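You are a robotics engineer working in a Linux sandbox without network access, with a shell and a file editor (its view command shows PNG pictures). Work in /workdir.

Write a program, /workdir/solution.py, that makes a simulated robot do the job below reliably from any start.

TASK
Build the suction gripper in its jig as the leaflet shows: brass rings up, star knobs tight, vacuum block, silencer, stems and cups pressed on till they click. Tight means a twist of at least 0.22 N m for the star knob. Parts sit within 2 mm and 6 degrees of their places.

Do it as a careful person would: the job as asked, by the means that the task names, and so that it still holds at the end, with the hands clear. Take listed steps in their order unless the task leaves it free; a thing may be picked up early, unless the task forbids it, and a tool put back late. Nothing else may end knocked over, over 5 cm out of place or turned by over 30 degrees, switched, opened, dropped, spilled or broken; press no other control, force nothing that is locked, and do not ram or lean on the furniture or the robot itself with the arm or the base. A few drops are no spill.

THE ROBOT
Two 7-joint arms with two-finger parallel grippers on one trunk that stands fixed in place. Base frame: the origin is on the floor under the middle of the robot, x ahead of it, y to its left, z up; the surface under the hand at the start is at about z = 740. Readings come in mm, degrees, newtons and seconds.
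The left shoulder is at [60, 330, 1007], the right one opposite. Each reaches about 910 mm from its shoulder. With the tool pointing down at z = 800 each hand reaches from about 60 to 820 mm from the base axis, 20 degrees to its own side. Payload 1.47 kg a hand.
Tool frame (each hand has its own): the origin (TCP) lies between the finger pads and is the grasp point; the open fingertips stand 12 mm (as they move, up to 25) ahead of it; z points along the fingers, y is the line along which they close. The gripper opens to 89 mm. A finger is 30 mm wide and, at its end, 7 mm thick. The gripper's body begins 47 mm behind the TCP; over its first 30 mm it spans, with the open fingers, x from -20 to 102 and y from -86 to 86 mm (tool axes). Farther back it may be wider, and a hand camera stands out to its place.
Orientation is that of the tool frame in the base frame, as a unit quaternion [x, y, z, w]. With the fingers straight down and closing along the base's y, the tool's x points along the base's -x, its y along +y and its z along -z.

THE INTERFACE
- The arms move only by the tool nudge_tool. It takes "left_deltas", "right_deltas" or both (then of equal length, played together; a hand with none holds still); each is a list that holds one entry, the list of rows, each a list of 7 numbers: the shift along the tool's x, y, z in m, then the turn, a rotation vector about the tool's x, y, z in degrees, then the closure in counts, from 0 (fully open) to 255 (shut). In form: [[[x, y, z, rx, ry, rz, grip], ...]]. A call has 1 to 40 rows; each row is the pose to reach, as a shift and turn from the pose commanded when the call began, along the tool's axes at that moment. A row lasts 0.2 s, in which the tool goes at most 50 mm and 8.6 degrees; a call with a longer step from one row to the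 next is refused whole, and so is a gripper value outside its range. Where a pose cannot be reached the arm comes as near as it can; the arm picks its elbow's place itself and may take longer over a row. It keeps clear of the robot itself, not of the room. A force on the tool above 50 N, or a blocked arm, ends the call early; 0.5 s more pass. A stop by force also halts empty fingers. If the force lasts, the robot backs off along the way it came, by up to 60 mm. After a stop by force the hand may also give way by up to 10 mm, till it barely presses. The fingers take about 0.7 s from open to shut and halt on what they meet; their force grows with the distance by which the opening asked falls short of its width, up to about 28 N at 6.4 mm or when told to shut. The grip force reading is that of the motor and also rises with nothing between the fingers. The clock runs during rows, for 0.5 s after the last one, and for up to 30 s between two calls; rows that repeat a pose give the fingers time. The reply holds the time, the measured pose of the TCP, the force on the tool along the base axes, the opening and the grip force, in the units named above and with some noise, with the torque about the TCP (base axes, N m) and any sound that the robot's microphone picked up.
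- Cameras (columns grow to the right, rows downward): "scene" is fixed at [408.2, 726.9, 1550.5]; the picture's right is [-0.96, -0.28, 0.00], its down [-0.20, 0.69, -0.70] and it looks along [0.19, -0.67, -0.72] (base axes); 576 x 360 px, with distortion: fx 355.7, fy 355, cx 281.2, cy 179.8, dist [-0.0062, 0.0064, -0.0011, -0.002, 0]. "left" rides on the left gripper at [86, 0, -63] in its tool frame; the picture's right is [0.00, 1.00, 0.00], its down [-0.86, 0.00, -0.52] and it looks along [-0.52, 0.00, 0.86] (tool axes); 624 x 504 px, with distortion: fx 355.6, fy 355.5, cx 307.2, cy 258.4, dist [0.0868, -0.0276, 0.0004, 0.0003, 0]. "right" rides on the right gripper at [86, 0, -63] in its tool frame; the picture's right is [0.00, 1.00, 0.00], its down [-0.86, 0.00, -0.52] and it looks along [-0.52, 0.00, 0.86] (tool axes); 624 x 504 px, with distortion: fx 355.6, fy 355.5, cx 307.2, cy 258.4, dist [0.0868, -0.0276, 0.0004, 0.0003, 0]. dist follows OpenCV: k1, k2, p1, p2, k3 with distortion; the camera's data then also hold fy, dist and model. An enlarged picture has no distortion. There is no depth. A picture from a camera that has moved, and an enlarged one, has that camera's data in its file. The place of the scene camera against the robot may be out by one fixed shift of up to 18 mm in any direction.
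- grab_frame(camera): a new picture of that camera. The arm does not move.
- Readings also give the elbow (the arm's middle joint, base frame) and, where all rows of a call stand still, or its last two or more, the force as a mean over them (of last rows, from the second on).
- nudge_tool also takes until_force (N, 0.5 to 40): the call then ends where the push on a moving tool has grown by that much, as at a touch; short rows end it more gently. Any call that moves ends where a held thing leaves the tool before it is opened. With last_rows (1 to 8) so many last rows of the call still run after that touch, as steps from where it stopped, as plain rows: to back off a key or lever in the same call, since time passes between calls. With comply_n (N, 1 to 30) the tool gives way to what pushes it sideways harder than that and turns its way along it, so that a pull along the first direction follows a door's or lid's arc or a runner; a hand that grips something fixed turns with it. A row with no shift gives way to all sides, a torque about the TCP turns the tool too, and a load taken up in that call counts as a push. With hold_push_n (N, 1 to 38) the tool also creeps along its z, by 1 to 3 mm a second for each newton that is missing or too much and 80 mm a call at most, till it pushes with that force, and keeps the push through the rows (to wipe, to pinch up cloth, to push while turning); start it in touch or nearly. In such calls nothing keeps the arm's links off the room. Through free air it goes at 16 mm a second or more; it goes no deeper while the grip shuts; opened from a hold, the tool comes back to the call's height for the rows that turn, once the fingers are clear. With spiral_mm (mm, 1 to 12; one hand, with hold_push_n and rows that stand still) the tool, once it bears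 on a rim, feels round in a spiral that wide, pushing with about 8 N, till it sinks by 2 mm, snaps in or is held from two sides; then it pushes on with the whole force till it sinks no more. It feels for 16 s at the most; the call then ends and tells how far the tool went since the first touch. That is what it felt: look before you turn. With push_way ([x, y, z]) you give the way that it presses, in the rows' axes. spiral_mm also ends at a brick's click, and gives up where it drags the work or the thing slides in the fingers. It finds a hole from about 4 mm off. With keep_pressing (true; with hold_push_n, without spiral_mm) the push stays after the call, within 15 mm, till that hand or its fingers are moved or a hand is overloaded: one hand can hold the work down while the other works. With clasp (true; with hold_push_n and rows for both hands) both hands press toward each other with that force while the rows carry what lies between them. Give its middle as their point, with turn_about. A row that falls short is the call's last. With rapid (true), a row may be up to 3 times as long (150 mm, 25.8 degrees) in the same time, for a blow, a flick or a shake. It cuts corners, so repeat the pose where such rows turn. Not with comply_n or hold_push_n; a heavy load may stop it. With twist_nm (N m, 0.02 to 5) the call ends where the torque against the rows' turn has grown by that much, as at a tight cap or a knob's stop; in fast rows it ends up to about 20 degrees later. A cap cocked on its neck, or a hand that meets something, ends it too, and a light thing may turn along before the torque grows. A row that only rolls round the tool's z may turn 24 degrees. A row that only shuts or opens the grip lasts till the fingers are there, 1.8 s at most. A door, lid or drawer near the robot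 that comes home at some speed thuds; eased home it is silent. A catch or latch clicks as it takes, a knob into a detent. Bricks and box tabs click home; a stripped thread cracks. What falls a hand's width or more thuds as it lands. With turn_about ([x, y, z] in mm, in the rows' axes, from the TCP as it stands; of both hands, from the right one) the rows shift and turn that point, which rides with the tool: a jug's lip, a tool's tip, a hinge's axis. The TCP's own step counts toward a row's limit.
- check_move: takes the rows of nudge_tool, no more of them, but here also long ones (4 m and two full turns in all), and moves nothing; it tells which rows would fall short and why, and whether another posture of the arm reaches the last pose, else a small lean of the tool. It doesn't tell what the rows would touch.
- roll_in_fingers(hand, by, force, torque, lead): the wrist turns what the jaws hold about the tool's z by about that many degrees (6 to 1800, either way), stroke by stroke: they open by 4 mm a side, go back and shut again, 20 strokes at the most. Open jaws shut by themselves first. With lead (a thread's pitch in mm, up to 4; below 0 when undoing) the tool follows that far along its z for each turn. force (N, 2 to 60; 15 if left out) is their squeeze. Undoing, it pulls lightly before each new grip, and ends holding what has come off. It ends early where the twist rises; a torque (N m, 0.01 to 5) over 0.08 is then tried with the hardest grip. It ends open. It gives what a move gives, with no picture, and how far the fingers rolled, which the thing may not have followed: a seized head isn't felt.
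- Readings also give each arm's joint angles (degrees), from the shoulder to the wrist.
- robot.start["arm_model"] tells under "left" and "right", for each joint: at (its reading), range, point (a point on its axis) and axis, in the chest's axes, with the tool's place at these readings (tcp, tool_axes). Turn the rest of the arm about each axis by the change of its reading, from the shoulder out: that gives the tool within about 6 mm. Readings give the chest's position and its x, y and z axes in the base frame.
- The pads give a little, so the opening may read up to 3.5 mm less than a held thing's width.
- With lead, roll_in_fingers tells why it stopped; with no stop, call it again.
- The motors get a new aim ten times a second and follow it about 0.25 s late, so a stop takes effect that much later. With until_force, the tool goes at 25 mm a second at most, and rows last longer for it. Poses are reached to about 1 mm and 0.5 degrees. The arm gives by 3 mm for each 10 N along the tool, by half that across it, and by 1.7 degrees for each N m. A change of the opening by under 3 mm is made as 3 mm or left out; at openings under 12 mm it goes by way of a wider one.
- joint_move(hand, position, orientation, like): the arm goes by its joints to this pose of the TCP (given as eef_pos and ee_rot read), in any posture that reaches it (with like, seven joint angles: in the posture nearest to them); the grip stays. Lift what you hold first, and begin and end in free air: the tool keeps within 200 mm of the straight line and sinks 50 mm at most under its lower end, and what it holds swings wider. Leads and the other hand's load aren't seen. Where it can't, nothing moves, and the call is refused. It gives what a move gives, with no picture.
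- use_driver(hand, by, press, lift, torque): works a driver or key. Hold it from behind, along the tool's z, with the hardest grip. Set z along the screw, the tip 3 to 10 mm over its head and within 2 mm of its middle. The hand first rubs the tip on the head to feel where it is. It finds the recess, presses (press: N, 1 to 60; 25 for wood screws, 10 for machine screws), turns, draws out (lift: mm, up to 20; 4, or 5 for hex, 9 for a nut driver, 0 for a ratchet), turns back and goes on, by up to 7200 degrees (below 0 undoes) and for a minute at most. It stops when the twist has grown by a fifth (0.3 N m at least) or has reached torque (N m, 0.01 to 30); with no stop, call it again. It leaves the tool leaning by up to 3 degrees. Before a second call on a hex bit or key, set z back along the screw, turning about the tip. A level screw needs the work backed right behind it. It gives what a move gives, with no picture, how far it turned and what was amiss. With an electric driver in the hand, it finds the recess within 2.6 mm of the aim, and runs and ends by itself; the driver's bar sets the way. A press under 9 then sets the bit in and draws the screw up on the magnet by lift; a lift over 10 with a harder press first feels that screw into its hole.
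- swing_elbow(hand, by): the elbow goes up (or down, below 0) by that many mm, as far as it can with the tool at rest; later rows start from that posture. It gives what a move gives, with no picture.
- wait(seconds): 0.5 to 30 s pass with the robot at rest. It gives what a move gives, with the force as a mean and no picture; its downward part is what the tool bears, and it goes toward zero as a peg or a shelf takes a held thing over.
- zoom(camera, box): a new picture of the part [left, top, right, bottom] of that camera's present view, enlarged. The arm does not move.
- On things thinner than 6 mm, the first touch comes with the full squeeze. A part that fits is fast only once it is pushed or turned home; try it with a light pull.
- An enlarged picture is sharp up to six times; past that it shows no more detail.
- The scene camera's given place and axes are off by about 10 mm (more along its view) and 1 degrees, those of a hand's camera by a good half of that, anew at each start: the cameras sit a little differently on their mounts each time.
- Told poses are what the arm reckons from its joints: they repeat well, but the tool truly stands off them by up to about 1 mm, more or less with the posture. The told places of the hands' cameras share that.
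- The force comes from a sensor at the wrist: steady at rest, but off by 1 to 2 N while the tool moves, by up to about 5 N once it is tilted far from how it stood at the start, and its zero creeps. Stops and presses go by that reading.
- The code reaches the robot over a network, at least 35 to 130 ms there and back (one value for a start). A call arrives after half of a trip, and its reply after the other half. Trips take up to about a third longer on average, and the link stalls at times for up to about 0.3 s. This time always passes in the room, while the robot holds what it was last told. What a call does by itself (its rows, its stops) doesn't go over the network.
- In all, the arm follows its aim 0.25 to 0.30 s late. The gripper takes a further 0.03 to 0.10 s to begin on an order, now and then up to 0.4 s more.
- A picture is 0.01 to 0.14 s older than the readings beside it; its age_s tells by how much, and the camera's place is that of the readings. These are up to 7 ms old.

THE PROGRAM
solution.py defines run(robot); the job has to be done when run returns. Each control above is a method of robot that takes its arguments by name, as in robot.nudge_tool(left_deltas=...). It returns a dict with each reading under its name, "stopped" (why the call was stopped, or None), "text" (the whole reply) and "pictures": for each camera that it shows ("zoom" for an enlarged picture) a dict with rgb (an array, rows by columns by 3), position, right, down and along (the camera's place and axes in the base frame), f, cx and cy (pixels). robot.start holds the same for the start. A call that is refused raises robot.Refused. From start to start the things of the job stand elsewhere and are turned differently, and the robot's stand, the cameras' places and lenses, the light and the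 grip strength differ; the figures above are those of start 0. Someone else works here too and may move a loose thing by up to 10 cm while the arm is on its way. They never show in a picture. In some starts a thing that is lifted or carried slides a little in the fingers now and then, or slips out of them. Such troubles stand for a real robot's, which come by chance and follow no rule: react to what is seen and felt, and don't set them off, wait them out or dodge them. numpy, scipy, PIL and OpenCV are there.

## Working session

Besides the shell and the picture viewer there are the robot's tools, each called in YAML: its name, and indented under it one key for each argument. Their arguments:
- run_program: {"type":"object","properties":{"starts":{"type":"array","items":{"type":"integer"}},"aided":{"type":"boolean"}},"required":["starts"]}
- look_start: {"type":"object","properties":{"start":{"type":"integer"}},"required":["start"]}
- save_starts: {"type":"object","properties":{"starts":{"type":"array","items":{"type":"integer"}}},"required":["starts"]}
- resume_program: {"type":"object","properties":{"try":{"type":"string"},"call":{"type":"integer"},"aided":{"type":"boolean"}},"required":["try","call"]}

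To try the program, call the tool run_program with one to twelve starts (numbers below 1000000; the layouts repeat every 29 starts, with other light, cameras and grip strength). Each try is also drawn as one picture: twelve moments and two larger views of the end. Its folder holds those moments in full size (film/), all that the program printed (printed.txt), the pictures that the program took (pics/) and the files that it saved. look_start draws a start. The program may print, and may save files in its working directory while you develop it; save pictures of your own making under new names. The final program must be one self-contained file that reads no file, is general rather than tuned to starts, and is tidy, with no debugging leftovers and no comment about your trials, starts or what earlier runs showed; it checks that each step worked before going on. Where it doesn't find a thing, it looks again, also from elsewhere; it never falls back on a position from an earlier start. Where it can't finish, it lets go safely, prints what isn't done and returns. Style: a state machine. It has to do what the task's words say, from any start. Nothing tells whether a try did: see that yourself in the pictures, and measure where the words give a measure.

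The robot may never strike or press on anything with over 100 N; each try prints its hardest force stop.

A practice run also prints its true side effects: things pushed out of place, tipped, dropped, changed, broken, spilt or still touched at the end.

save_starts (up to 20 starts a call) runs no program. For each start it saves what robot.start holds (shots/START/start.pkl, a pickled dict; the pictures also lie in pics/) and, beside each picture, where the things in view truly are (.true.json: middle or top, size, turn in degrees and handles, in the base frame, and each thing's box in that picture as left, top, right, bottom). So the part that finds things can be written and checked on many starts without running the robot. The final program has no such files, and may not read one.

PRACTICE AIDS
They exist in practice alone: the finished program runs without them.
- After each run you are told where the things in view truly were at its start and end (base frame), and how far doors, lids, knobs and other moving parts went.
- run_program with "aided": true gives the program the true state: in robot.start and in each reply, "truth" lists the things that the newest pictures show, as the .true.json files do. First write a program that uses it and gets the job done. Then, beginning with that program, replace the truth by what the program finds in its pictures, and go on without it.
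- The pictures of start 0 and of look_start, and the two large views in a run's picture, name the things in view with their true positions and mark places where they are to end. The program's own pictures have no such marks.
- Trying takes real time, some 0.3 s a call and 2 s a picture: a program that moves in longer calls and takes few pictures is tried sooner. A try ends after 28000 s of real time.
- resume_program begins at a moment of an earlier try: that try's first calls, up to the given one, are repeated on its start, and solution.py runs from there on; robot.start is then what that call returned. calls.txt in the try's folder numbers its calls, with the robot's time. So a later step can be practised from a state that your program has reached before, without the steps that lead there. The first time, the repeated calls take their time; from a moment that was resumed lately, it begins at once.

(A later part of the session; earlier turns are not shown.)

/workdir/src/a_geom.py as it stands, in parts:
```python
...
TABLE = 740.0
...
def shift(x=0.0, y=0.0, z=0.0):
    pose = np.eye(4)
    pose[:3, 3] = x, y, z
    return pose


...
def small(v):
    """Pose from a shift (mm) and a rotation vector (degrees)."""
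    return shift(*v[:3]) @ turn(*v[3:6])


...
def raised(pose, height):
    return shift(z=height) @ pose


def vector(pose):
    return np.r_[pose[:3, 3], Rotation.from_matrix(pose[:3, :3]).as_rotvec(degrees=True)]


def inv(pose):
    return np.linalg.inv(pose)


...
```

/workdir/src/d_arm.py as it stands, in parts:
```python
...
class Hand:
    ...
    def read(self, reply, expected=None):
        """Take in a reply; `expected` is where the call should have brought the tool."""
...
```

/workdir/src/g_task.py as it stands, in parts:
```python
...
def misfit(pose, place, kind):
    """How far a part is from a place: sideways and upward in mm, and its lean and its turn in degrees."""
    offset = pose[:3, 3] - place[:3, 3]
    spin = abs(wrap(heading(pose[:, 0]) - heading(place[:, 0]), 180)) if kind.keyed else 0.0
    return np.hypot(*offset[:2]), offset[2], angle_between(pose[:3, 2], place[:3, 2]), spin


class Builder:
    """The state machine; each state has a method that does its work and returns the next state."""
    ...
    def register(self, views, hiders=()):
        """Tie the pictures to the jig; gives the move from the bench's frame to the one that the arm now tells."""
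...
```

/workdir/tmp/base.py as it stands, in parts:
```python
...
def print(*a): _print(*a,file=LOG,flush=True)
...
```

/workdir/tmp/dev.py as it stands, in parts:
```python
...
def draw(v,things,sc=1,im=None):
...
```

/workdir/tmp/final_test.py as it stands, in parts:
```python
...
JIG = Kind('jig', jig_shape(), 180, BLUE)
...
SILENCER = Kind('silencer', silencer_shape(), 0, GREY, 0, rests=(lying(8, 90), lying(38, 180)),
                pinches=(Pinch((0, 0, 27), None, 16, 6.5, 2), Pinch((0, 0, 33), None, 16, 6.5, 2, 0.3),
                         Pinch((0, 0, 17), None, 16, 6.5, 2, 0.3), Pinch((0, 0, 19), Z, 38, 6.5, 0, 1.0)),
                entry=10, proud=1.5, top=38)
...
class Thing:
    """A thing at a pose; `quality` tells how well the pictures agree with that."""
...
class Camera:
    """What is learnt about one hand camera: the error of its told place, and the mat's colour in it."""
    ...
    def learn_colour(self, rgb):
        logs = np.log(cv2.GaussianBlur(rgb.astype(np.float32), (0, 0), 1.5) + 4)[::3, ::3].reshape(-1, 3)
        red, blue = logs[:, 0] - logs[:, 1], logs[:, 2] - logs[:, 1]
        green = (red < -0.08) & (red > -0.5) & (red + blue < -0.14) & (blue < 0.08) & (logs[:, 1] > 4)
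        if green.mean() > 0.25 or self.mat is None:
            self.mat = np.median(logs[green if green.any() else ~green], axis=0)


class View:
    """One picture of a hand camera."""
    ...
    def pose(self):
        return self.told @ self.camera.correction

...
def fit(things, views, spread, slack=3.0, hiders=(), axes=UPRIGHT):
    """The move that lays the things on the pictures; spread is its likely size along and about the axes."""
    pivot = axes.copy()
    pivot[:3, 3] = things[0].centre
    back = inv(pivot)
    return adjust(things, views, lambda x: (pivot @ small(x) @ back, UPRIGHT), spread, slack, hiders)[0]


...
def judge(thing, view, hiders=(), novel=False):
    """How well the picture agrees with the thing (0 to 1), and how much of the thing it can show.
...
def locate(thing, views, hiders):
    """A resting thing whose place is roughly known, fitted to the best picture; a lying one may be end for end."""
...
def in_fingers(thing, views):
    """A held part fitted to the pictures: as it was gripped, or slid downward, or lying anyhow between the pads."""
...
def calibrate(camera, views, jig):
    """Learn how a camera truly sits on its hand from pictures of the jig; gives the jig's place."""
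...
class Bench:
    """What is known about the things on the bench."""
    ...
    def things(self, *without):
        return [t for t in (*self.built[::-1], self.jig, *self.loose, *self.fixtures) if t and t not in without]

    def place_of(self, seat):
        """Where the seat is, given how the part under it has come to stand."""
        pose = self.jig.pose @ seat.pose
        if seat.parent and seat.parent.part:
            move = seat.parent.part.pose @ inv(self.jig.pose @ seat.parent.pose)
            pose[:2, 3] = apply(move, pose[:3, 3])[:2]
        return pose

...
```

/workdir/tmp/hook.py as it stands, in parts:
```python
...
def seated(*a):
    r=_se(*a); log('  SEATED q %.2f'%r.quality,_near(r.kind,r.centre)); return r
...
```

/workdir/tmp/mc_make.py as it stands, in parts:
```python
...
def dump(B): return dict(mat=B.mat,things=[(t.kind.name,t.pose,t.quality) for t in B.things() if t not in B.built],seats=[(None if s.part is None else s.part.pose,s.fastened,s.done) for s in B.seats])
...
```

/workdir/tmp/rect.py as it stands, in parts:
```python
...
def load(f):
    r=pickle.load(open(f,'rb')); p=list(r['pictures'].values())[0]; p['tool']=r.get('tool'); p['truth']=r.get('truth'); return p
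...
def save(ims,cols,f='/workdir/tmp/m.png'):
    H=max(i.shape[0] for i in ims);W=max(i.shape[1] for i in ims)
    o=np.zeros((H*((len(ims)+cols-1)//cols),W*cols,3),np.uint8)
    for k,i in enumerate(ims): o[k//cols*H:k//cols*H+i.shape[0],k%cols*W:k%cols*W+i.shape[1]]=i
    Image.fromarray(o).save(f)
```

```bash
cd /workdir && cat src/c_vision.py
```

```text
# ------------------------------------------------------------------ vision

MOUNT = shift(86, 0, -63)
MOUNT[:3, :3] = np.array([[0, 1, 0], [-0.8558, 0, -0.5173], [-0.5173, 0, 0.8558]]).T
DIRECTIONS = 8


def resample(image, pixels):
    return cv2.remap(image, pixels.astype(np.float32), None, cv2.INTER_LINEAR, borderMode=cv2.BORDER_REPLICATE)


@dataclass(eq=False)
class Thing:
    """A thing at a pose; `quality` tells how well the pictures agree with that."""
    kind: Kind
    pose: np.ndarray
    quality: float = 0.0

    @property
    def shape(self):
        return self.kind.shape

    @property
    def centre(self):
        return apply(self.pose, self.shape.centre)

    def distance(self, points):
        return self.shape.distance(apply(inv(self.pose), points))

    def hides(self, points, eye, grow=0.5):
        back = inv(self.pose)
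        return self.shape.hides(apply(back, points), apply(back, eye), grow)


class Camera:
    """What is learnt about one hand camera: the error of its told place, and the mat's colour in it."""

    def __init__(self):
        self.correction = np.eye(4)
        self.mat = None

    def learn_colour(self, rgb):
        logs = np.log(cv2.GaussianBlur(rgb.astype(np.float32), (0, 0), 1.5) + 4)[::3, ::3].reshape(-1, 3)
        red, blue = logs[:, 0] - logs[:, 1], logs[:, 2] - logs[:, 1]
        green = (red < -0.08) & (red > -0.5) & (red + blue < -0.14) & (blue < 0.08) & (logs[:, 1] > 4)
        if green.mean() > 0.25 or self.mat is None:
            self.mat = np.median(logs[green if green.any() else ~green], axis=0)


class View:
    """One picture of a hand camera."""

    def __init__(self, picture, camera, opening):
        self.rgb = np.ascontiguousarray(picture['rgb'])
        self.camera = camera
        self.gripper = gripper_shape(round(opening))
        self.told = shift(*picture['position'])
        axes = np.array([picture[name] for name in ('right', 'down', 'along')]).T
        self.told[:3, :3] = Rotation.from_matrix(axes).as_matrix()
        self.focal = np.array([picture['f'], picture.get('fy', picture['f'])])
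        self.middle = np.array([picture['cx'], picture['cy']])
        self.wide = 'dist' in picture
        self.dist = picture['dist'] if self.wide else np.zeros(5)
        self.tool = self.told @ inv(MOUNT)
        soft = cv2.GaussianBlur(np.sqrt(self.rgb.astype(np.float32) / 255), (0, 0), 0.8)
        self.noise = float(np.median(np.linalg.norm(soft[::3, 2:] - soft[::3, :-2], axis=2))) / 2
        self.soft = (soft * 65000).astype(np.uint16)
        self.levels, self.tracked = {}, {}

    @property
    def pose(self):
        return self.told @ self.camera.correction

    @property
    def eye(self):
        return self.pose[:3, 3]

    def scale(self, point):
        """Pixels to the mm at a point."""
        return self.focal[0] / np.linalg.norm(point - self.eye)

    def rebase(self, move):
        """Take it that the hand truly stood elsewhere, by that move."""
        self.told, self.tool = move @ self.told, move @ self.tool

    def pixels(self, points):
        """Pixels of points in the camera's frame."""
        depth = np.maximum(points[..., 2], 1e-3)
        x, y = np.clip(points[..., 0] / depth, -1.5, 1.5), np.clip(points[..., 1] / depth, -1.5, 1.5)
        k1, k2, p1, p2, _ = self.dist
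        r2 = x * x + y * y
        k = 1 + k1 * r2 + k2 * r2 * r2
        bent = [x * k + 2 * p1 * x * y + p2 * (r2 + 2 * x * x), y * k + 2 * p2 * x * y + p1 * (r2 + 2 * y * y)]
        return self.middle + self.focal * np.stack(bent, -1)

    def sample(self, pixels):
        """The root of the smoothed colour, from 0 to 1, at a table of pixels."""
        return resample(self.soft, pixels) / np.float32(65000)

    def inside(self, pixels, border=3):
        return within(pixels, border, np.array(self.rgb.shape[1::-1]) - 1 - border)

    def behind_fingers(self, points, grow=1.5):
        back = inv(self.tool)
        lens = apply(back, self.eye)
        points = apply(back, points)
        return self.gripper.hides(points, lens + 30 * unit(points - lens)[:, None], grow)

    def shows(self, points, hiders=()):
        """Which points of the room lie in the picture with nothing before them."""
        seen = self.inside(self.pixels(apply(inv(self.pose), points))) & ~self.behind_fingers(points)
        for thing in hiders:
            along = unit(points - self.eye)
            close = seen & (np.linalg.norm(np.cross(thing.centre - self.eye, along), axis=1) < thing.shape.radius + 2)
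            seen[close] = ~thing.hides(points[close], self.eye)
        return seen

    def colours(self, rgb):
        """The colour classes, as bits, of smoothed pixel values."""
        logs = np.log(rgb + 4) - self.camera.mat
        a, b = logs[..., 0] - logs[..., 1] - 0.17, logs[..., 2] - logs[..., 1] - 0.09
        light = logs.max(-1)
        mat = (a < -0.085) & (a > -0.4) & (a + b < -0.15) & (b > -0.25) & (light > -1.3)
        classes = {MAT: mat,
                   GREY: (a > -0.11) & (a < 0.16) & (np.abs(b) < 0.2) & (a + b > -0.19) & (light > -0.9),
                   DARK: (np.abs(a) < 0.3) & (np.abs(b) < 0.3) & (light < -0.1) & ~mat,
                   RED: (a > 0.35) & (b > -0.45 * a),
                   ORANGE: (a > 0.3) & (b < -0.45 * a) & (b > -2.2 * a),
                   YELLOW: (a > 0) & (a < 0.55) & (b < -0.3) & (b < -1.5 * a),
                   BLUE: (b > 0.2) & (a < -0.03),
                   CREAM: (a > 0.02) & (a < 0.25) & (b < -0.1) & (b > -0.45) & (light > -0.3)}
        return sum(mask.astype(np.uint8) * np.uint8(bit) for bit, mask in classes.items())

    def level(self, distance, grain):
        """The picture prepared for searching, with pixels of about `grain` mm at that distance."""
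        shrink = 1.5 ** max(0, round(np.log(grain * self.focal[0] / distance) / np.log(1.5)))
        if shrink not in self.levels:
            self.levels[shrink] = Level(self, shrink)
        return self.levels[shrink]


class Level:
    """A shrunk, undistorted picture as colour classes and edge strength by direction."""

    def __init__(self, view, shrink):
        self.focal, self.middle = view.focal / shrink, view.middle / shrink
        self.size = np.round(np.array(view.rgb.shape[1::-1]) / shrink).astype(int)
        rays = self.rays(*np.indices(self.size[::-1]))
        source = view.pixels(rays).astype(np.float32)
        rgb = resample(cv2.GaussianBlur(view.rgb.astype(np.float32), (0, 0), 0.55 * shrink + 0.2), source)
        blocked = [view.behind_fingers(apply(view.pose, 200 * row), 2.0) for row in rays[1::3, 1::3]]
        self.valid = view.inside(source, 1) & (cv2.resize(np.array(blocked, np.uint8), tuple(self.size)) == 0)
        self.valid[[0, -1]] = self.valid[:, [0, -1]] = False
        self.colours = view.colours(rgb) * self.valid
        soft = np.sqrt(rgb / 255)
        dx, dy = cv2.Sobel(soft, -1, 1, 0, scale=1 / 8), cv2.Sobel(soft, -1, 0, 1, scale=1 / 8)
        angles = np.linspace(0, np.pi, DIRECTIONS, endpoint=False, dtype=np.float32)
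        across = np.stack([np.linalg.norm(dy * np.cos(t) - dx * np.sin(t), axis=2) for t in angles], -1)
        floor = float(0.004 + 1.5 * view.noise / shrink)
        strength = np.clip((across - 1.2 * np.roll(across, DIRECTIONS // 2, -1) - floor) / 0.025, 0, 1)
        crossing = np.minimum(*np.split(cv2.blur(strength, (15, 15)), 2, -1)).max(-1)
        self.corners = cv2.dilate(crossing, np.ones((5, 5))) > 0.035
        self.edges = (255 * (0.7 * cv2.dilate(strength, np.ones((3, 3))) + 0.3 * strength)).astype(np.uint8)

    def rays(self, v, u):
        return np.stack([*((np.array([u, v]).T - self.middle) / self.focal).T, np.ones(u.shape)], -1)

    def cells(self, points):
        uv = np.rint(self.middle + self.focal * points[..., :2] / np.maximum(points[..., 2:], 1e-3))
        uv = np.clip(uv, 0, self.size - 1).astype(np.int32)
        return uv[..., 1], uv[..., 0]


def thin(count, limit):
    return np.linspace(0, count - 1, min(count, limit)).astype(int)


def visible_skin(shape, eye, limit):
    pick = np.flatnonzero(shape.colours)
    pick = pick[thin(len(pick), 3 * limit)]
    pick = pick[~shape.hides(shape.skin[pick], eye)]
    return shape.skin[pick], shape.colours[pick]


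def sweep(view, shape, pose, offsets, grain, count=90):
    """Evidence, from -0.5 to 0.5, that the shape stands at the pose shifted by each of the offsets."""
    back = inv(view.pose)
    placed = back @ pose
    level = view.level(np.linalg.norm(apply(placed, shape.centre)), grain)
    eye = inv(placed)[:3, 3]
    points, tangents = shape.edges(eye)
    pick = thin(len(points), count)
    points, tangents = apply(placed, points[pick]), tangents[pick] @ placed[:3, :3].T
    flat = tangents[:, :2] * points[:, 2:] - points[:, :2] * tangents[:, 2:]
    direction = np.rint(np.arctan2(flat[:, 1], flat[:, 0]) * DIRECTIONS / np.pi).astype(int) % DIRECTIONS
    moves = (offsets @ back[:3, :3].T).astype(np.float32)[:, None]
    v, u = level.cells(points.astype(np.float32) + moves)
    evidence = ((level.edges[v, u, direction] / np.float32(255) - 0.3) * level.valid[v, u]).mean(1)
    skin, colours = visible_skin(shape, eye, 25)
    if len(skin):
        v, u = level.cells(apply(placed, skin).astype(np.float32) + moves)
        evidence += 0.6 * ((((level.colours[v, u] & colours) > 0) - 0.7) * level.valid[v, u]).mean(1)
    return evidence


def match_edges(view, placed, points, tangents, reach):
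    """For each edge point: the edge's normal in the picture, the nearest real edge and its strength."""
    pixels = view.pixels(apply(placed, points))
    along = unit(view.pixels(apply(placed, points + 0.1 * tangents)) - pixels)
    normals = np.c_[-along[:, 1], along[:, 0]]
    steps = np.arange(-np.ceil(2.5 * reach + 2), np.ceil(2.5 * reach + 2) + 0.1, 0.5)
    line = pixels[:, None] + normals[:, None] * steps[None, :, None]
    profile = sum(view.sample(line + side * along[:, None]) for side in (-1.5, 0, 1.5)) / 3
    slope, steps = np.linalg.norm(profile[:, 2:] - profile[:, :-2], axis=2), steps[1:-1]
    inner = slope[:, 1:-1]
    peaks = (inner > slope[:, :-2]) & (inner >= slope[:, 2:]) & (inner > 0.008 + 1.5 * view.noise)
    merit = peaks * np.minimum(inner, 0.05) * np.exp(-0.5 * (steps[1:-1] / reach) ** 2)
    best, rows = merit.argmax(1) + 1, np.arange(len(points))
    before, top, after = slope[rows, best - 1], slope[rows, best], slope[rows, best + 1]
    found = merit.max(1) > 0
    offsets = found * (steps[best] + 0.25 * (before - after) / np.minimum(before - 2 * top + after, -1e-6))
    return normals, pixels + normals * offsets[:, None], offsets, found * np.minimum(top / 0.04, 1)


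def visible_edges(view, thing, hiders):
    points, tangents = thing.shape.edges(apply(inv(thing.pose), view.eye))
    seen = view.shows(apply(thing.pose, points), hiders) if len(points) else np.zeros(0, bool)
    return points[seen], tangents[seen], seen.mean() if len(points) else 0.0


def adjust(things, views, model, spread, slack, hiders=()):
    """Fit the parameters x of model(x) -> (move of the things, move of the camera) to the pictures' edges."""
    spread = np.asarray(spread, float)
    x = np.zeros(len(spread))
    for stage, reach_mm in enumerate(slack * np.array([1, 0.7, 0.5, 0.35, 0.25, 0.15, 0.1])):
        moves = [model(x + 1e-3 * e) for e in [0 * x, *np.eye(len(x))]]
        residuals, slopes, scales = [], [], []
        for view, thing in itertools.product(views, things):
            placed = [inv(view.pose @ camera) @ move @ thing.pose for move, camera in moves]
            if stage in (0, 3):
                others = [Thing(t.kind, moves[0][0] @ t.pose) for t in things if t is not thing] + list(hiders)
                view.tracked[thing] = visible_edges(view, Thing(thing.kind, view.pose @ placed[0]), others)
            points, tangents, _ = view.tracked[thing]
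            if len(points) < 5:
                continue
            reach = max(1.2, reach_mm * view.focal[0] / np.linalg.norm(apply(placed[0], points).mean(0)))
            normals, targets, _, weights = match_edges(view, placed[0], points, tangents, reach)
            errors = np.array([dot(view.pixels(apply(p, points)) - targets, normals) * weights for p in placed])
            residuals.append(errors[0])
            slopes.append((errors[1:] - errors[0]).T / 1e-3)
            scales.append(np.full(len(points), max(reach / 2.5, 0.6)))
        if not residuals:
            break
        r, jacobian, scale = np.concatenate(residuals), np.vstack(slopes), np.concatenate(scales)
        step = np.zeros(len(x))
        for _ in range(6):
            w = 0.25 / (scale ** 2 + (r + jacobian @ step) ** 2)
            step = -np.linalg.solve(jacobian.T @ (jacobian * w[:, None]) + np.diag(spread ** -2.0),
                                    jacobian.T @ (w * r) + x / spread ** 2)
        x = x + step
    for view in views:
        view.tracked.clear()
    return model(x)


def fit(things, views, spread, slack=3.0, hiders=(), axes=UPRIGHT):
    """The move that lays the things on the pictures; spread is its likely size along and about the axes."""
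    pivot = axes.copy()
    pivot[:3, 3] = things[0].centre
    back = inv(pivot)
    return adjust(things, views, lambda x: (pivot @ small(x) @ back, UPRIGHT), spread, slack, hiders)[0]


def unexplained(view, points, known):
    """Which points lie, in the picture, clear of the edges of the known things."""
    edges = [apply(t.pose, visible_edges(view, t, [o for o in known if o is not t])[0]) for t in known]
    rays = unit(np.vstack([view.eye + UP, *edges]) - view.eye)
    return KDTree(rays).query(unit(points - view.eye))[0] * np.linalg.norm(points - view.eye, axis=1) > 2.5


def judge(thing, view, hiders=(), novel=False):
    """How well the picture agrees with the thing (0 to 1), and how much of the thing it can show.

    With `novel`, edges that may as well be those of the hiders do not count.
    """
    points, tangents, share = visible_edges(view, thing, hiders)
    if novel:
        keep = unexplained(view, apply(thing.pose, points), hiders)
        points, tangents, share = points[keep], tangents[keep], share * keep.sum() / max(len(keep), 1)
    if len(points) < 8:
        return 0.0, 0.0
    placed = inv(view.pose) @ thing.pose
    tolerance = max(1.0, 0.5 * view.scale(thing.centre))
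    _, _, offsets, weights = match_edges(view, placed, points, tangents, tolerance)
    quality = np.mean((np.abs(offsets) < tolerance) * np.minimum(2 * weights, 1))
    skin, colours = visible_skin(thing.shape, inv(placed)[:3, 3], 60)
    seen = view.shows(apply(thing.pose, skin), hiders) if len(skin) else np.zeros(0, bool)
    if seen.sum() > 3:
        rgb = 255 * view.sample(view.pixels(apply(placed, skin[seen]))[None]) ** 2
        quality *= min(1.0, np.mean(view.colours(rgb) & colours[seen] > 0) / 0.8)
    return float(quality), share


def spots(view, level, mask, height):
    """Where the rays of the marked pixels meet the level plane at that height."""
< truncated lines 308-368 >
...arange(-20, 21)] * 2)
    yaws, evidence = np.arange(0, 180, 10), []
    for yaw in np.radians(yaws):
        along, across = u * np.cos(yaw) + v * np.sin(yaw), v * np.cos(yaw) - u * np.sin(yaw)
        window = np.exp(-0.5 * ((along / 6) ** 2 + (across / 2.5) ** 2))
        window /= window.sum()
        waves = [cv2.filter2D(fine, -1, window * wave(2 * np.pi * along / spacing)) for wave in (np.cos, np.sin)]
        evidence.append(np.hypot(*waves) / (np.sqrt(np.abs(cv2.filter2D(fine ** 2, -1, window))) + 0.006))
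    best = np.max(evidence, axis=0)
    peaks = (best > 0.17) & (best == cv2.dilate(best, np.ones((25, 25))))
    points, turns, marks = plane[peaks], yaws[np.array(evidence)[:, peaks].argmax(0)], best[peaks]
    start = resting(rest, kind.shape, support)
    order = [i for i in np.argsort(-marks) if allowed(view, points[[i]])[0]]
    return [(marks[i], shift(*points[i, :2]) @ turn(z=turns[i]) @ start) for i in order[:limit]]


def best_view(thing, views, hiders):
    """The picture that shows the thing best, if any shows enough of it."""
    shares = [visible_edges(view, thing, hiders)[2] for view in views]
    merits = [share ** 3 * view.scale(thing.centre) for view, share in zip(views, shares)]
    best = int(np.argmax(merits))
    return views[best] if shares[best] > 0.35 else None


def discounted(thing, views, known):
    """The thing with no more quality than its own edges give it; a known thing is easily seen once more."""
    view = best_view(thing, views, known)
    quality, share = judge(thing, view, known, novel=True) if view else (0.0, 0.0)
    return replace(thing, quality=min(thing.quality, quality + 0.12) * min(1.0, share / 0.4))


def settle(thing, view, hiders, slack=2.0, lift=0.1, lean=0.05):
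    """The thing fitted to the picture; by default as one that rests on a level surface."""
    spread = (slack, slack, lift, lean, lean, 60 * slack / thing.shape.radius)
    result = Thing(thing.kind, fit([thing], [view], spread, slack, hiders) @ thing.pose)
    quality, share = judge(result, view, hiders)
    result.quality = quality * min(1.0, share / 0.6)
    return result


def sharpen(thing, view, turns, offsets):
    """The best of the thing's poses after one of the turns (about its middle) and one of the shifts."""
    poses = [about(thing.centre, move) @ thing.pose for move in turns]
    grain = max(0.6, thing.shape.radius / 90)
    evidence = np.array([sweep(view, thing.shape, pose, offsets, grain, 160) for pose in poses])
    row, column = np.unravel_index(evidence.argmax(), evidence.shape)
    return Thing(thing.kind, shift(*offsets[column]) @ poses[row])


def spun(thing, view):
    """A knob turned about its axis to where the picture shows its lobes; other things as they are."""
    if thing.kind is not KNOB:
        return thing
    turns = [turn(*thing.pose[:3, 2] * angle) for angle in range(-30, 30, 5)]
    return sharpen(thing, view, turns, grid((-1, 0, 1), (-1, 0, 1), [0]))


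def brass_up(arm, view, hiders):
    """A cross arm with its brass rings up or down, as the picture has it."""
    upright, warmth = (view.eye - arm.centre) @ arm.pose[:3, 2] > 0, []
    for x in (70, 40):
        points = apply(arm.pose, np.vstack([circle(x * s, 0, 12 * upright, 9.2, 2.0)[0] for s in SIDES]))
        points = points[view.shows(points, hiders)]
        if len(points) < 15:
            return arm
        red, _, blue = view.sample(view.pixels(apply(inv(view.pose), points))[None])[0].T
        warmth.append(np.median(red - blue))
    if (warmth[0] - warmth[1] > 0.06) == upright:
        return arm
    return Thing(ARM, arm.pose @ about(ARM.shape.centre, turn(x=180)), arm.quality)


def holes_shown(block, view, hiders):
    """From 1, if the picture has a block's holes where they should show, to -1 if it lacks them; 0 if none should."""
    points, tangents, _ = visible_edges(view, block, hiders)
    rim = within(points[:, :2], (-20, -6), (20, 6))
    if rim.sum() < 12 or abs(unit(view.eye - block.centre) @ block.pose[:3, 2]) < 0.3:
        return 0.0
    tolerance = 1.2 * view.scale(block.centre)
    _, _, offsets, weights = match_edges(view, inv(view.pose) @ block.pose, points[rim], tangents[rim], tolerance)
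    return 2 * np.mean((np.abs(offsets) < tolerance) & (weights > 0)) - 1


def holes_placed(block, view, hiders):
    """A vacuum block, whose four long faces differ by little but their holes, on the face that these tell."""
    options = [block]
    for angle in (90, 180, 270):
        rolled = Thing(BLOCK, block.pose @ about(BLOCK.shape.centre, turn(x=angle)))
        rolled = settle(rolled, view, hiders, 2.0, 1.0, 5.0)
        options.append(settle(grounded(rolled, view.eye, hiders), view, hiders, 1.0, 0.1, 1.0))
    return max(options, key=lambda t: t.quality + 0.4 * holes_shown(t, view, hiders) + 0.08 * (t is block))


def faced(thing, view, hiders):
    """A thing that looks much the same on another face, on the face that a close picture tells."""
    tell = {ARM: brass_up, BLOCK: holes_placed}.get(thing.kind)
    return tell(thing, view, hiders) if tell and thing.quality > 0.3 and view.scale(thing.centre) > 1.8 else thing


def grounded(thing, eye, others):
    """The thing slid along the line of sight till it lies on the bench or on another thing."""
    ray, skin = unit(thing.centre - eye), apply(thing.pose, thing.shape.skin)
    near = [t for t in others if np.linalg.norm(t.centre - thing.centre) < t.shape.radius + thing.shape.radius]
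    for step in np.arange(15, -15.1, -0.5):
        points = skin + step * ray
        if points[:, 2].min() > TABLE - 0.5 and all(t.distance(points).min() > -0.8 for t in near):
            return Thing(thing.kind, shift(*step * ray) @ thing.pose)
    return thing


def tumbled(thing, view, hiders):
    """The thing fitted to the picture as one that may lean on something."""
    leans, offsets = np.arange(-24, 25, 8), grid(np.arange(-4, 5), np.arange(-4, 5), [0])
    thing = sharpen(thing, view, [turn(*angles) for angles in grid(leans, leans, (-8, 0, 8))], offsets)
    thing = grounded(settle(thing, view, hiders, 2.5, 3.0, 6.0), view.eye, hiders)
    return settle(thing, view, hiders, 1.0, 0.1, 3.0)


def locate(thing, views, hiders):
    """A resting thing whose place is roughly known, fitted to the best picture; a lying one may be end for end."""
    view = best_view(thing, views, hiders)
    if view is None:
        return Thing(thing.kind, thing.pose, 0.0)
    standing = abs(thing.pose[2, 2]) > 0.9
    turns = [0] if standing and not thing.kind.period else np.arange(-2, 3) * 100 / thing.shape.radius
    offsets = grid(np.arange(-7, 8), np.arange(-7, 8), [0])
    ends = (0,) if standing else (0, 180)
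    starts = [sharpen(thing, view, [turn(z=end + a) for a in turns], offsets) for end in ends]
    options = [settle(spun(start, view), view, hiders) for start in (thing, *starts)]
    best = faced(max(options, key=lambda t: t.quality), view, hiders)
    if 0.2 < best.quality < 0.8 and view.scale(best.centre) > 3:
        leaning = max((tumbled(option, view, hiders) for option in options[1:]), key=lambda t: t.quality)
        leaning = faced(leaning, view, hiders)
        best = leaning if leaning.quality > max(best.quality + 0.12, 0.6) else best
    return best


@lru_cache(None)
def sketch(kind):
    """A long kind with few points on its long edges, which fit much the same however it is rolled."""
    shape = copy(kind.shape)
    keep = (np.abs(shape.tangents[:, 0]) < 0.7) | (np.arange(len(shape.points)) % 8 == 0)
    shape.points, shape.tangents = shape.points[keep], shape.tangents[keep]
    return replace(kind, shape=shape)


def askew(thing, view, hiders):
    """A long part fitted to a close picture as one that may lie across something, at any height, slope and roll."""
    def refined(start, angles, shifts):
        ray, along = unit(start.centre - view.eye), start.pose[:3, 0]
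        across = unit(np.cross(along, ray))
        turns = [turn(*ray * swing) @ turn(*across * slope) @ turn(*along * roll) for roll, slope, swing in angles]
        return sharpen(start, view, turns, shifts @ [along, across, ray])

    def rolled(roll):
        start = refined(given, grid(roll + 15 * three, range(-30, 31, 15), range(-4, 5, 2)),
                        grid(range(-18, 19, 3), range(-12, 13, 2), range(-30, 31, 15)))
        start = refined(start, grid(7 * three, range(-10, 11, 5), three),
                        grid(2 * three, range(-3, 4), range(-12, 13, 4)))
        return settle(start, view, hiders, 2.5, 5.0, 5.0)

    if not thing.kind.long or view.scale(thing.centre) < 1.75:
        return thing
    three, given = np.array([-1, 0, 1]), Thing(sketch(thing.kind), thing.pose)
    best = settle(given, view, hiders, 0.5)
    if best.quality < 0.75:
        best = max(best, *map(rolled, range(0, 360, 45)), key=lambda t: t.quality + 0.12 * (t is best))
    return faced(Thing(thing.kind, best.pose, best.quality), view, hiders)


def seated(thing, views, hiders):
    """A part that has been put in a seat, fitted to the pictures: as it should stand, or else high or leaning."""
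    lean, view = 60 / thing.shape.radius, views[-1]
    high = sharpen(thing, view, [UPRIGHT], grid([0], [0], np.arange(-8, 8.1, 0.5)))
    options = []
    for start, spread, slack, favour in ((thing, (1, 1, 0.01, 0.01, 0.01, 1), 2.0, 0.15),
                                         (high, (0.5, 0.5, 1.5, lean, lean, 1), 1.5, 0.05),
                                         (thing, (3, 3, 3, 3 * lean, 3 * lean, 3), 5.0, 0.0)):
        start = spun(start, view)
        seen = Thing(thing.kind, fit([start], views, spread, slack, hiders) @ start.pose)
        seen.quality = judge(seen, view, hiders)[0]
        options.append((seen.quality + favour, seen))
    return max(options, key=lambda option: option[0])[1]


def in_fingers(thing, views):
    """A held part fitted to the pictures: as it was gripped, or slid downward, or lying anyhow between the pads."""
    tool, view = views[0].tool, views[-1]

    def fitted(start, slide, swing, favour):
        spread = (slide, 0.3, slide, 0.5, swing, 5 if thing.kind is KNOB else 0.5)
        seen = Thing(thing.kind, fit([start], views, spread, 1.5, axes=tool) @ start.pose)
        seen.quality = judge(seen, view)[0]
        return seen.quality + favour, seen

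    def moved(start, offset, swing=0.0):
        return Thing(thing.kind, shift(*offset) @ about(start.centre, turn(*tool[:3, 1] * swing)) @ start.pose)

    def best():
        return max(options, key=lambda option: option[0])[1]

    options = [fitted(thing, 0.5, 2, 0.08)]
    if best().quality > 0.92:
        return best()
    ways = [-UP] if tool[2, 2] < -0.9 else [-UP, tool[:3, 2]]
    options += [fitted(moved(thing, way * length), 0.7, 2, 0.04) for way in ways for length in (1.5, 3, 4.5, 6, 8)]
    ray, swing = unit(thing.centre - view.eye), min(3, 100 / thing.shape.radius)
    across = np.cross(ray, tool[:3, 1])
    turns, offsets = [turn(*tool[:3, 1] * swing * k) for k in range(-8, 9)], np.outer(np.arange(-12, 12.1, 0.6), across)
    for depth in (-8, -4, 0, 4, 8, 12):
        start = sharpen(spun(moved(thing, ray * depth), view), view, turns, offsets)
        options.append(fitted(spun(start, view), 2, 4, 0.0))
    for _ in range(2):
        start = max((seen for _, seen in options), key=lambda seen: seen.quality)
        options += [fitted(moved(start, side * offset, side * lean), 2, 4, 0.0)
                    for side in SIDES for offset, lean in ((4 * ray, 0), (2.5 * across, 0), (0 * ray, 2 * swing))]
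    return best()


def search(kind, rest, views, known, allowed, support=TABLE, tries=4):
    """Things of a kind that lie a certain way in the pictures, apart from the known ones."""
    def free(view, points):
        keep = allowed(points)
        keep[keep] = view.shows(points[keep], known)
        return keep

    scouts = [view for view in views if view.wide == kind.long] or views
    guesser = rib_guesses if kind is STEM else guesses
    ranked = [(*guess, view) for view in scouts for guess in guesser(view, kind, rest, support, free, tries)]
    found = []
    for _, pose, view in sorted(ranked, key=lambda guess: -guess[0]):
        thing = Thing(kind, pose) if support == TABLE else grounded(Thing(kind, pose), view.eye, known)
        if len(found) < tries and all(np.linalg.norm(thing.centre - t.centre) > 0.5 * kind.shape.radius for t in found):
            found.append(locate(thing, views, known))
    return found


def overlap(a, b):
    if np.linalg.norm(a.centre - b.centre) > a.shape.radius + b.shape.radius:
        return False
    return bool(np.mean(b.distance(apply(a.pose, a.shape.skin)) < -1.0) > 0.08
                or np.linalg.norm(a.centre - b.centre) < 6)


def sweep_region(kind, views, middle, extent, yaws, grain):
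    """The best place for a large fixed thing within a region, by all the pictures together."""
    xs, ys = (np.arange(-e, e + 1, 1.7 * grain) for e in extent)
    offsets = np.array([(x, y, 0) for x in xs for y in ys])
    poses = [shift(middle[0], middle[1], TABLE) @ turn(z=yaw) for yaw in yaws]
    evidence = np.array([sum(sweep(view, kind.shape, pose, offsets, grain) for view in views) for pose in poses])
    row, column = np.unravel_index(evidence.argmax(), evidence.shape)
    return Thing(kind, shift(*offsets[column]) @ poses[row], float(evidence.max()))


def calibrate(camera, views, jig):
    """Learn how a camera truly sits on its hand from pictures of the jig; gives the jig's place."""
    def model(x):
        return jig.pose @ shift(x[6], x[7]) @ turn(z=x[8]) @ inv(jig.pose), small(x)

    def errors(x):
        move, correction = model(x)
        gaps = [apply(inv(view.pose @ correction) @ move @ jig.pose, corners) - seen for view, seen in sightings]
        return np.r_[np.ravel(gaps), x / spread]

    spread = np.array([6, 6, 6, 1, 1, 1, 20, 20, 3.0])
    jig = Thing(JIG, shift(*jig.pose[:2, 3], TABLE) @ turn(z=wrap(heading(jig.pose[:, 0]), 180)))
    corners, sightings = np.array([(x, y, 20) for x in (-50, 50) for y in (-100, 100)]), []
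    for view in views:
        rough = sweep_region(JIG, [view], jig.pose[:3, 3], (30, 30), heading(jig.pose[:, 0]) + np.arange(-4, 5, 2), 2.0)
        rough.pose = fit([rough], [view], (4, 4, 6, 1, 1, 2), 4.0) @ rough.pose
        if judge(rough, view)[0] > 0.45:
            sightings.append((view, apply(inv(view.pose) @ rough.pose, corners)))
    if len(sightings) < 3:
        return Thing(JIG, jig.pose, 0.0)
    move, correction = model(least_squares(errors, np.zeros(9), loss='soft_l1').x)
    for slack in (3.0, 1.5):
        jig, camera.correction = Thing(JIG, move @ jig.pose), camera.correction @ correction
        move, correction = adjust([jig], views, model, spread, slack)
    jig, camera.correction = Thing(JIG, move @ jig.pose), camera.correction @ correction
    jig.quality = float(np.median([judge(jig, view)[0] for view in views]))
    return jig
```

```bash
cd /workdir && cat > tmp/x2.py <<'E'
STOP=lambda b,name,r: name=='inspect' and b.bench.seats[6].done
E
ls runs/054_start68/pics | grep png | head -32 | tr '\n' ' '; cat runs/054_start68/pics/319_zoom.json; echo; cat runs/054_start68/pics/318_*.json; ls runs/054_start68/pics/{318,324,355,405,410,418,424,427,458,523,529,558,563,571}_*.png; python3 -c "
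from PIL import Image, ImageDraw
import glob
ns=[318,355,418,427]
W,H=624,504
o=Image.new('RGB',(W*2,H*2))
for i,n in enumerate(ns):
    im=Image.open(glob.glob(f'runs/054_start68/pics/{n:03d}_*.png')[0]).resize((W,H)); ImageDraw.Draw(im).text((4,4),str(n),fill=(255,255,0)); o.paste(im,(i%2*W,i//2*H))
o.save('tmp/m.png')
"
```

```text
000_left.png 000_right.png 000_scene.png 004_right.png 007_right.png 009_right.png 012_right.png 014_right.png 015_zoom.png 016_zoom.png 018_right.png 019_zoom.png 021_zoom.png 023_right.png 024_zoom.png 025_zoom.png 029_left.png 031_left.png 034_left.png 036_left.png 039_left.png 040_zoom.png 041_zoom.png 043_left.png 044_zoom.png 045_zoom.png 048_left.png 049_zoom.png 050_zoom.png 054_left.png 055_zoom.png 064_left.png {"position": [424.0, -25.0, 792.3], "right": [0.2562, 0.9666, -0.0008], "down": [-0.3484, 0.0932, 0.9327], "along": [0.9016, -0.2388, 0.3606], "f": 708.8, "cx": 301.9, "cy": 230.1, "age_s": 0.112}
{"position": [424.0, -24.9, 792.3], "right": [0.2562, 0.9666, -0.0006], "down": [-0.3485, 0.093, 0.9327], "along": [0.9016, -0.2388, 0.3607], "f": 355.6, "cx": 307.2, "cy": 258.4, "fy": 355.5, "dist": [0.0868, -0.0276, 0.0004, 0.0003, 0], "model": "radial", "age_s": 0.138}runs/054_start68/pics/318_right.png
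runs/054_start68/pics/324_right.png
runs/054_start68/pics/355_right.png
runs/054_start68/pics/405_right.png
runs/054_start68/pics/410_right.png
runs/054_start68/pics/418_right.png
runs/054_start68/pics/424_right.png
runs/054_start68/pics/427_right.png
runs/054_start68/pics/458_right.png
runs/054_start68/pics/523_left.png
runs/054_start68/pics/529_left.png
runs/054_start68/pics/558_left.png
runs/054_start68/pics/563_right.png
runs/054_start68/pics/571_right.png
```

View /workdir/tmp/m.png

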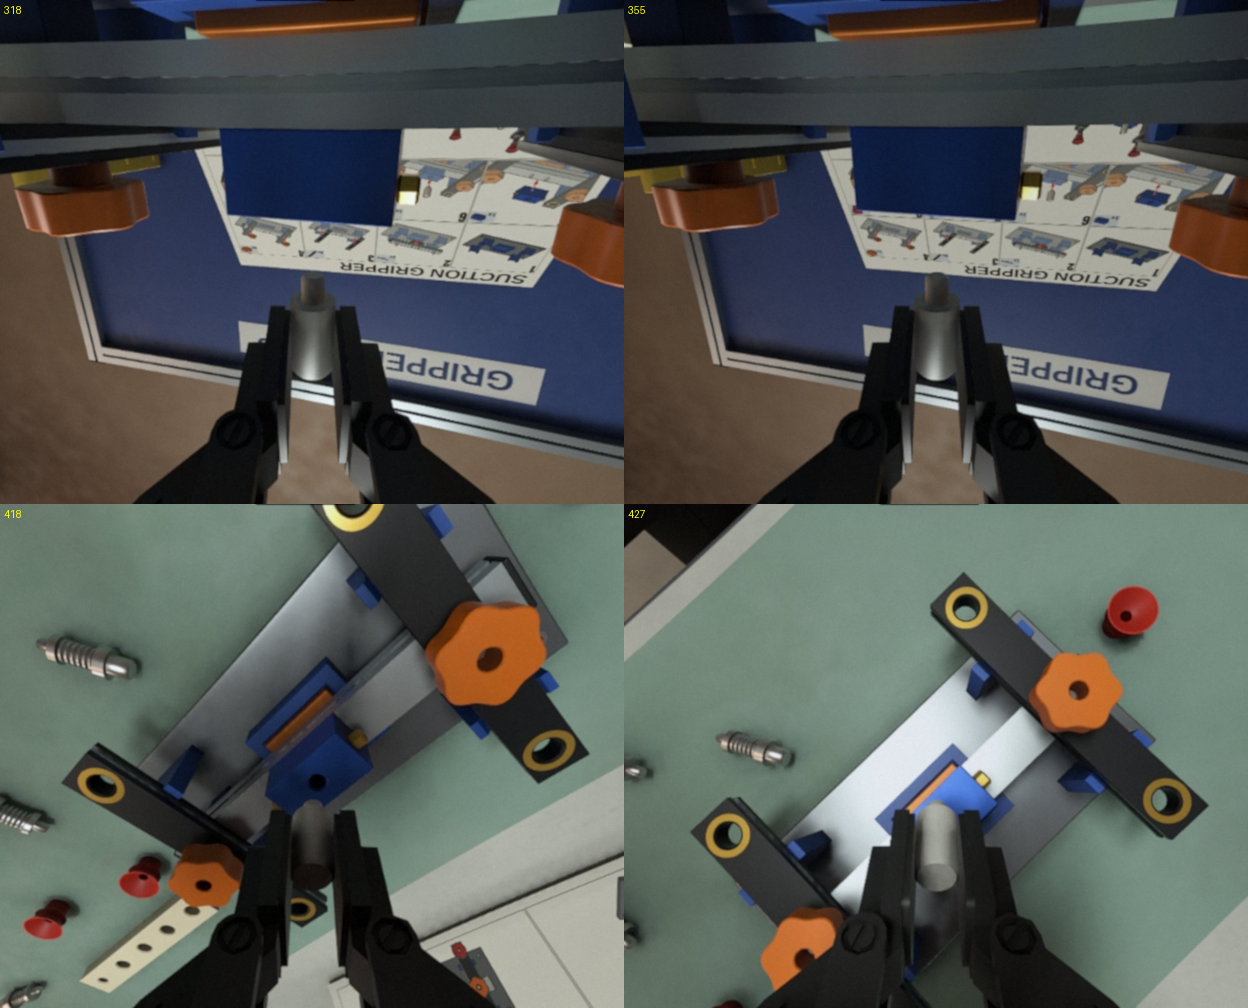

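```bash
cd /workdir && cat > tmp/r68.py <<'E'
exec(open('/workdir/tmp/dev.py').read())
def pic(run,n,cams,side,op):
    f=glob.glob(f'/workdir/runs/{run}/pics/{n:03d}_*.png')[0]
    p=json.load(open(f[:-3]+'json')); p['rgb']=np.array(Image.open(f).convert('RGB'))
    v=View(p,cams[side],op)
    if v.wide: v.camera.learn_colour(v.rgb)
    return v
R='054_start68'
cams={'left':Camera(),'right':Camera()}
jig=Thing(JIG,shift(520,-50,TABLE))
if os.path.exists('/workdir/tmp/c68.pkl'):
    c,jp=pickle.load(open('/workdir/tmp/c68.pkl','rb'))
    for s in cams: cams[s].correction,cams[s].mat=c[s]
    jig.pose=jp
else:
    P=[]
    for s,ns in (('right',(4,7,9,12,14)),('left',(29,31,34,36,39))):
        P.append(calibrate(cams[s],[pic(R,n,cams,s,88.8) for n in ns],jig)); print(P[-1].quality,vector(P[-1].pose),vector(cams[s].correction))
    jig.pose=P[0].pose@small(vector(inv(P[0].pose)@P[1].pose)/2)
    pickle.dump(({s:(c.correction,c.mat) for s,c in cams.items()},jig.pose),open('/workdir/tmp/c68.pkl','wb'))
def fresh(n=6):
    b=Builder.__new__(Builder); b.bench=Bench(); b.bench.jig=jig
    for s in b.bench.seats[:n]: s.part=Thing(s.kind,jig.pose@s.pose); s.done=s.fastened=True
    return b
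def rel(b,i): s=b.bench.seats[i]; return vector(inv(jig.pose)@s.part.pose@inv(s.pose))
E
cat > tmp/t1.py <<'E'
exec(open('/workdir/tmp/r68.py').read())
b=fresh()
for n,side,op in ((303,'right',14),(318,'right',14),(324,'right',14),(355,'right',14),(405,'right',0),(418,'right',14),(424,'right',14),(427,'right',14),(523,'left',14),(529,'left',14),(558,'left',0)):
    V=[pic(R,n,cams,side,op),pic(R,n+1,cams,side,op)]
    d=b.register(V)
    blk=b.bench.seats[5].part
    r0=rel(b,5)
    if op: blk.pose=fit([blk],V,(0.7,0.7,.001,.001,.001,.3),1.5,b.bench.things(blk))@blk.pose
    print(n,'drift',vector(inv(jig.pose)@d@jig.pose),'beam',rel(b,0)[[0,1,5]],'block',r0[[0,1,5]],rel(b,5)[[0,1,5]],'q jig %.2f %.2f'%judge(jig,V[0],b.bench.things(jig)),'blk %.2f %.2f'%judge(blk,V[1],b.bench.things(blk)), 'tool z',V[0].tool[:3,2])
E
python3 tmp/t1.py
```

```text
0.8986603021621704 [519.53 -49.92 740.     0.     0.    -0.02] [ -1.32  -0.33 -12.21  -0.24  -0.18  -0.15]
0.8926963210105896 [519.58 -49.56 740.     0.     0.     0.03] [ 0.75 -2.79 -0.89  0.17  0.29  0.48]
303 drift [-0.16  0.11  0.01  0.02 -0.12 -0.1 ] beam [-0.18  0.02 -0.02] block [-0.18  0.02 -0.02] [-0.24  0.02  0.39] q jig 0.69 0.44 blk 0.91 0.75 tool z [ 0.   -0.01 -1.  ]
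318 drift [ 0.38  0.3   0.17 -0.02  0.15 -0.08] beam [-0.31  0.21  0.07] block [-0.37  0.2   0.47] [-0.55  0.26  0.65] q jig 0.78 0.08 blk 0.82 0.38 tool z [ 0.95 -0.25 -0.17]
324 drift [ 0.56  0.46  0.21  0.01  0.13 -0.2 ] beam [-0.36  0.29  0.14] block [-0.6   0.34  0.72] [-0.66  0.35  0.76] q jig 0.79 0.10 blk 0.84 0.37 tool z [ 0.95 -0.25 -0.19]
355 drift [ 0.92  0.32  0.28  0.03  0.1  -0.2 ] beam [-0.39  0.39  0.17] block [-0.69  0.45  0.79] [-0.77  0.46  0.79] q jig 0.65 0.12 blk 0.84 0.37 tool z [ 0.95 -0.25 -0.19]
405 drift [-0.04 -0.77 -0.07 -0.04  0.05 -0.14] beam [-0.51  0.2   0.13] block [-0.89  0.28  0.76] [-0.89  0.28  0.76] q jig 0.79 0.51 blk 0.73 0.78 tool z [ 0. -0. -1.]
418 drift [ 0.16 -0.53  0.39 -0.04  0.21 -0.18] beam [-0.23  0.14  0.13] block [-0.61  0.22  0.76] [-0.44  0.17  0.6 ] q jig 0.84 0.43 blk 0.91 0.83 tool z [ 0.  0. -1.]
424 drift [ 0.23 -0.31  0.27 -0.11  0.11 -0.15] beam [-0.15  0.08  0.1 ] block [-0.36  0.11  0.58] [-0.29  0.06  0.6 ] q jig 0.88 0.43 blk 0.91 0.82 tool z [-0.01 -0.   -1.  ]
427 drift [-0.27 -0.29 -0.32 -0.27  0.13 -0.01] beam [0.01 0.01 0.06] block [-0.13 -0.    0.55] [-0.02 -0.15  0.63] q jig 0.89 0.39 blk 0.28 0.52 tool z [-0.43  0.39 -0.82]
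523 drift [-0.6   0.62 -0.43  0.07  0.14 -0.18] beam [-0.05 -0.07  0.06] block [-0.09 -0.23  0.62] [-0.11 -0.21  0.59] q jig 0.74 0.03 blk 0.63 0.21 tool z [ 0.96  0.27 -0.  ]
529 drift [-0.43  0.62 -0.61  0.04  0.13 -0.18] beam [-0.11 -0.16  0.06] block [-0.16 -0.3   0.59] [-0.19 -0.33  0.57] q jig 0.67 0.03 blk 0.60 0.22 tool z [ 0.97  0.26 -0.01]
558 drift [-0.37  0.46  0.16 -0.33 -0.03  0.05] beam [-0.32 -0.15  0.09] block [-0.41 -0.32  0.6 ] [-0.41 -0.32  0.6 ] q jig 0.83 0.50 blk 0.70 0.78 tool z [-0.    0.01 -1.  ]
```

```bash
cd /workdir && cat > tmp/t2.py <<'E'
exec(open('/workdir/tmp/r68.py').read())
b=fresh(); seat=b.bench.seats[6]; ims=[]
for n,side in ((405,'right'),(558,'left'),(597,'right')):
    V=[pic(R,n,cams,side,0),pic(R,n+1,cams,side,0)]
    part=Thing(SILENCER,raised(b.bench.place_of(seat),1.5))
    d=b.register(V,[part]); seen=seated(part,V,b.bench.things())
    print(n,np.array(misfit(seen.pose,b.bench.place_of(seat),SILENCER)),seen.quality)
    ims.append(draw(V[1],[seen]+b.bench.things()))
for n,side in ((410,'right'),(563,'right')):
    V=[pic(R,n,cams,side,28),pic(R,n+1,cams,side,28)]
    part=Thing(SILENCER,raised(b.bench.place_of(seat),1.5)); o=b.bench.things()
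    seen=locate(part,V,o)
    print(n,np.array(misfit(seen.pose,b.bench.place_of(seat),SILENCER)),seen.quality)
    ims.append(draw(V[1],[seen]+b.bench.things()))
for n,side in ((418,'right'),):
    V=[pic(R,n,cams,side,14),pic(R,n+1,cams,side,14)]
    t=V[0].tool; part=Thing(SILENCER,shift(t[0,3],t[1,3],jig.pose[2,3]+65.5+65))
    seen=in_fingers(part,V); print(n,vector(inv(part.pose)@seen.pose),seen.quality)
    ims.append(draw(V[1],[seen]))
save(ims,3)
E
python3 tmp/t2.py
```

```text
405 [0.45 1.5  0.   0.  ] 0.8593690395355225
558 [0.35 1.5  0.   0.  ] 0.860427975654602
597 [0.71 1.5  0.   0.  ] 0.8558125495910645
410 [0.47 1.54 0.   0.  ] 0.824736475944519
563 [0.49 1.54 0.   0.  ] 0.8574548959732056
418 [  6.28  -6.29   7.58 -22.76 -22.4   -0.02] 0.826016902923584
```

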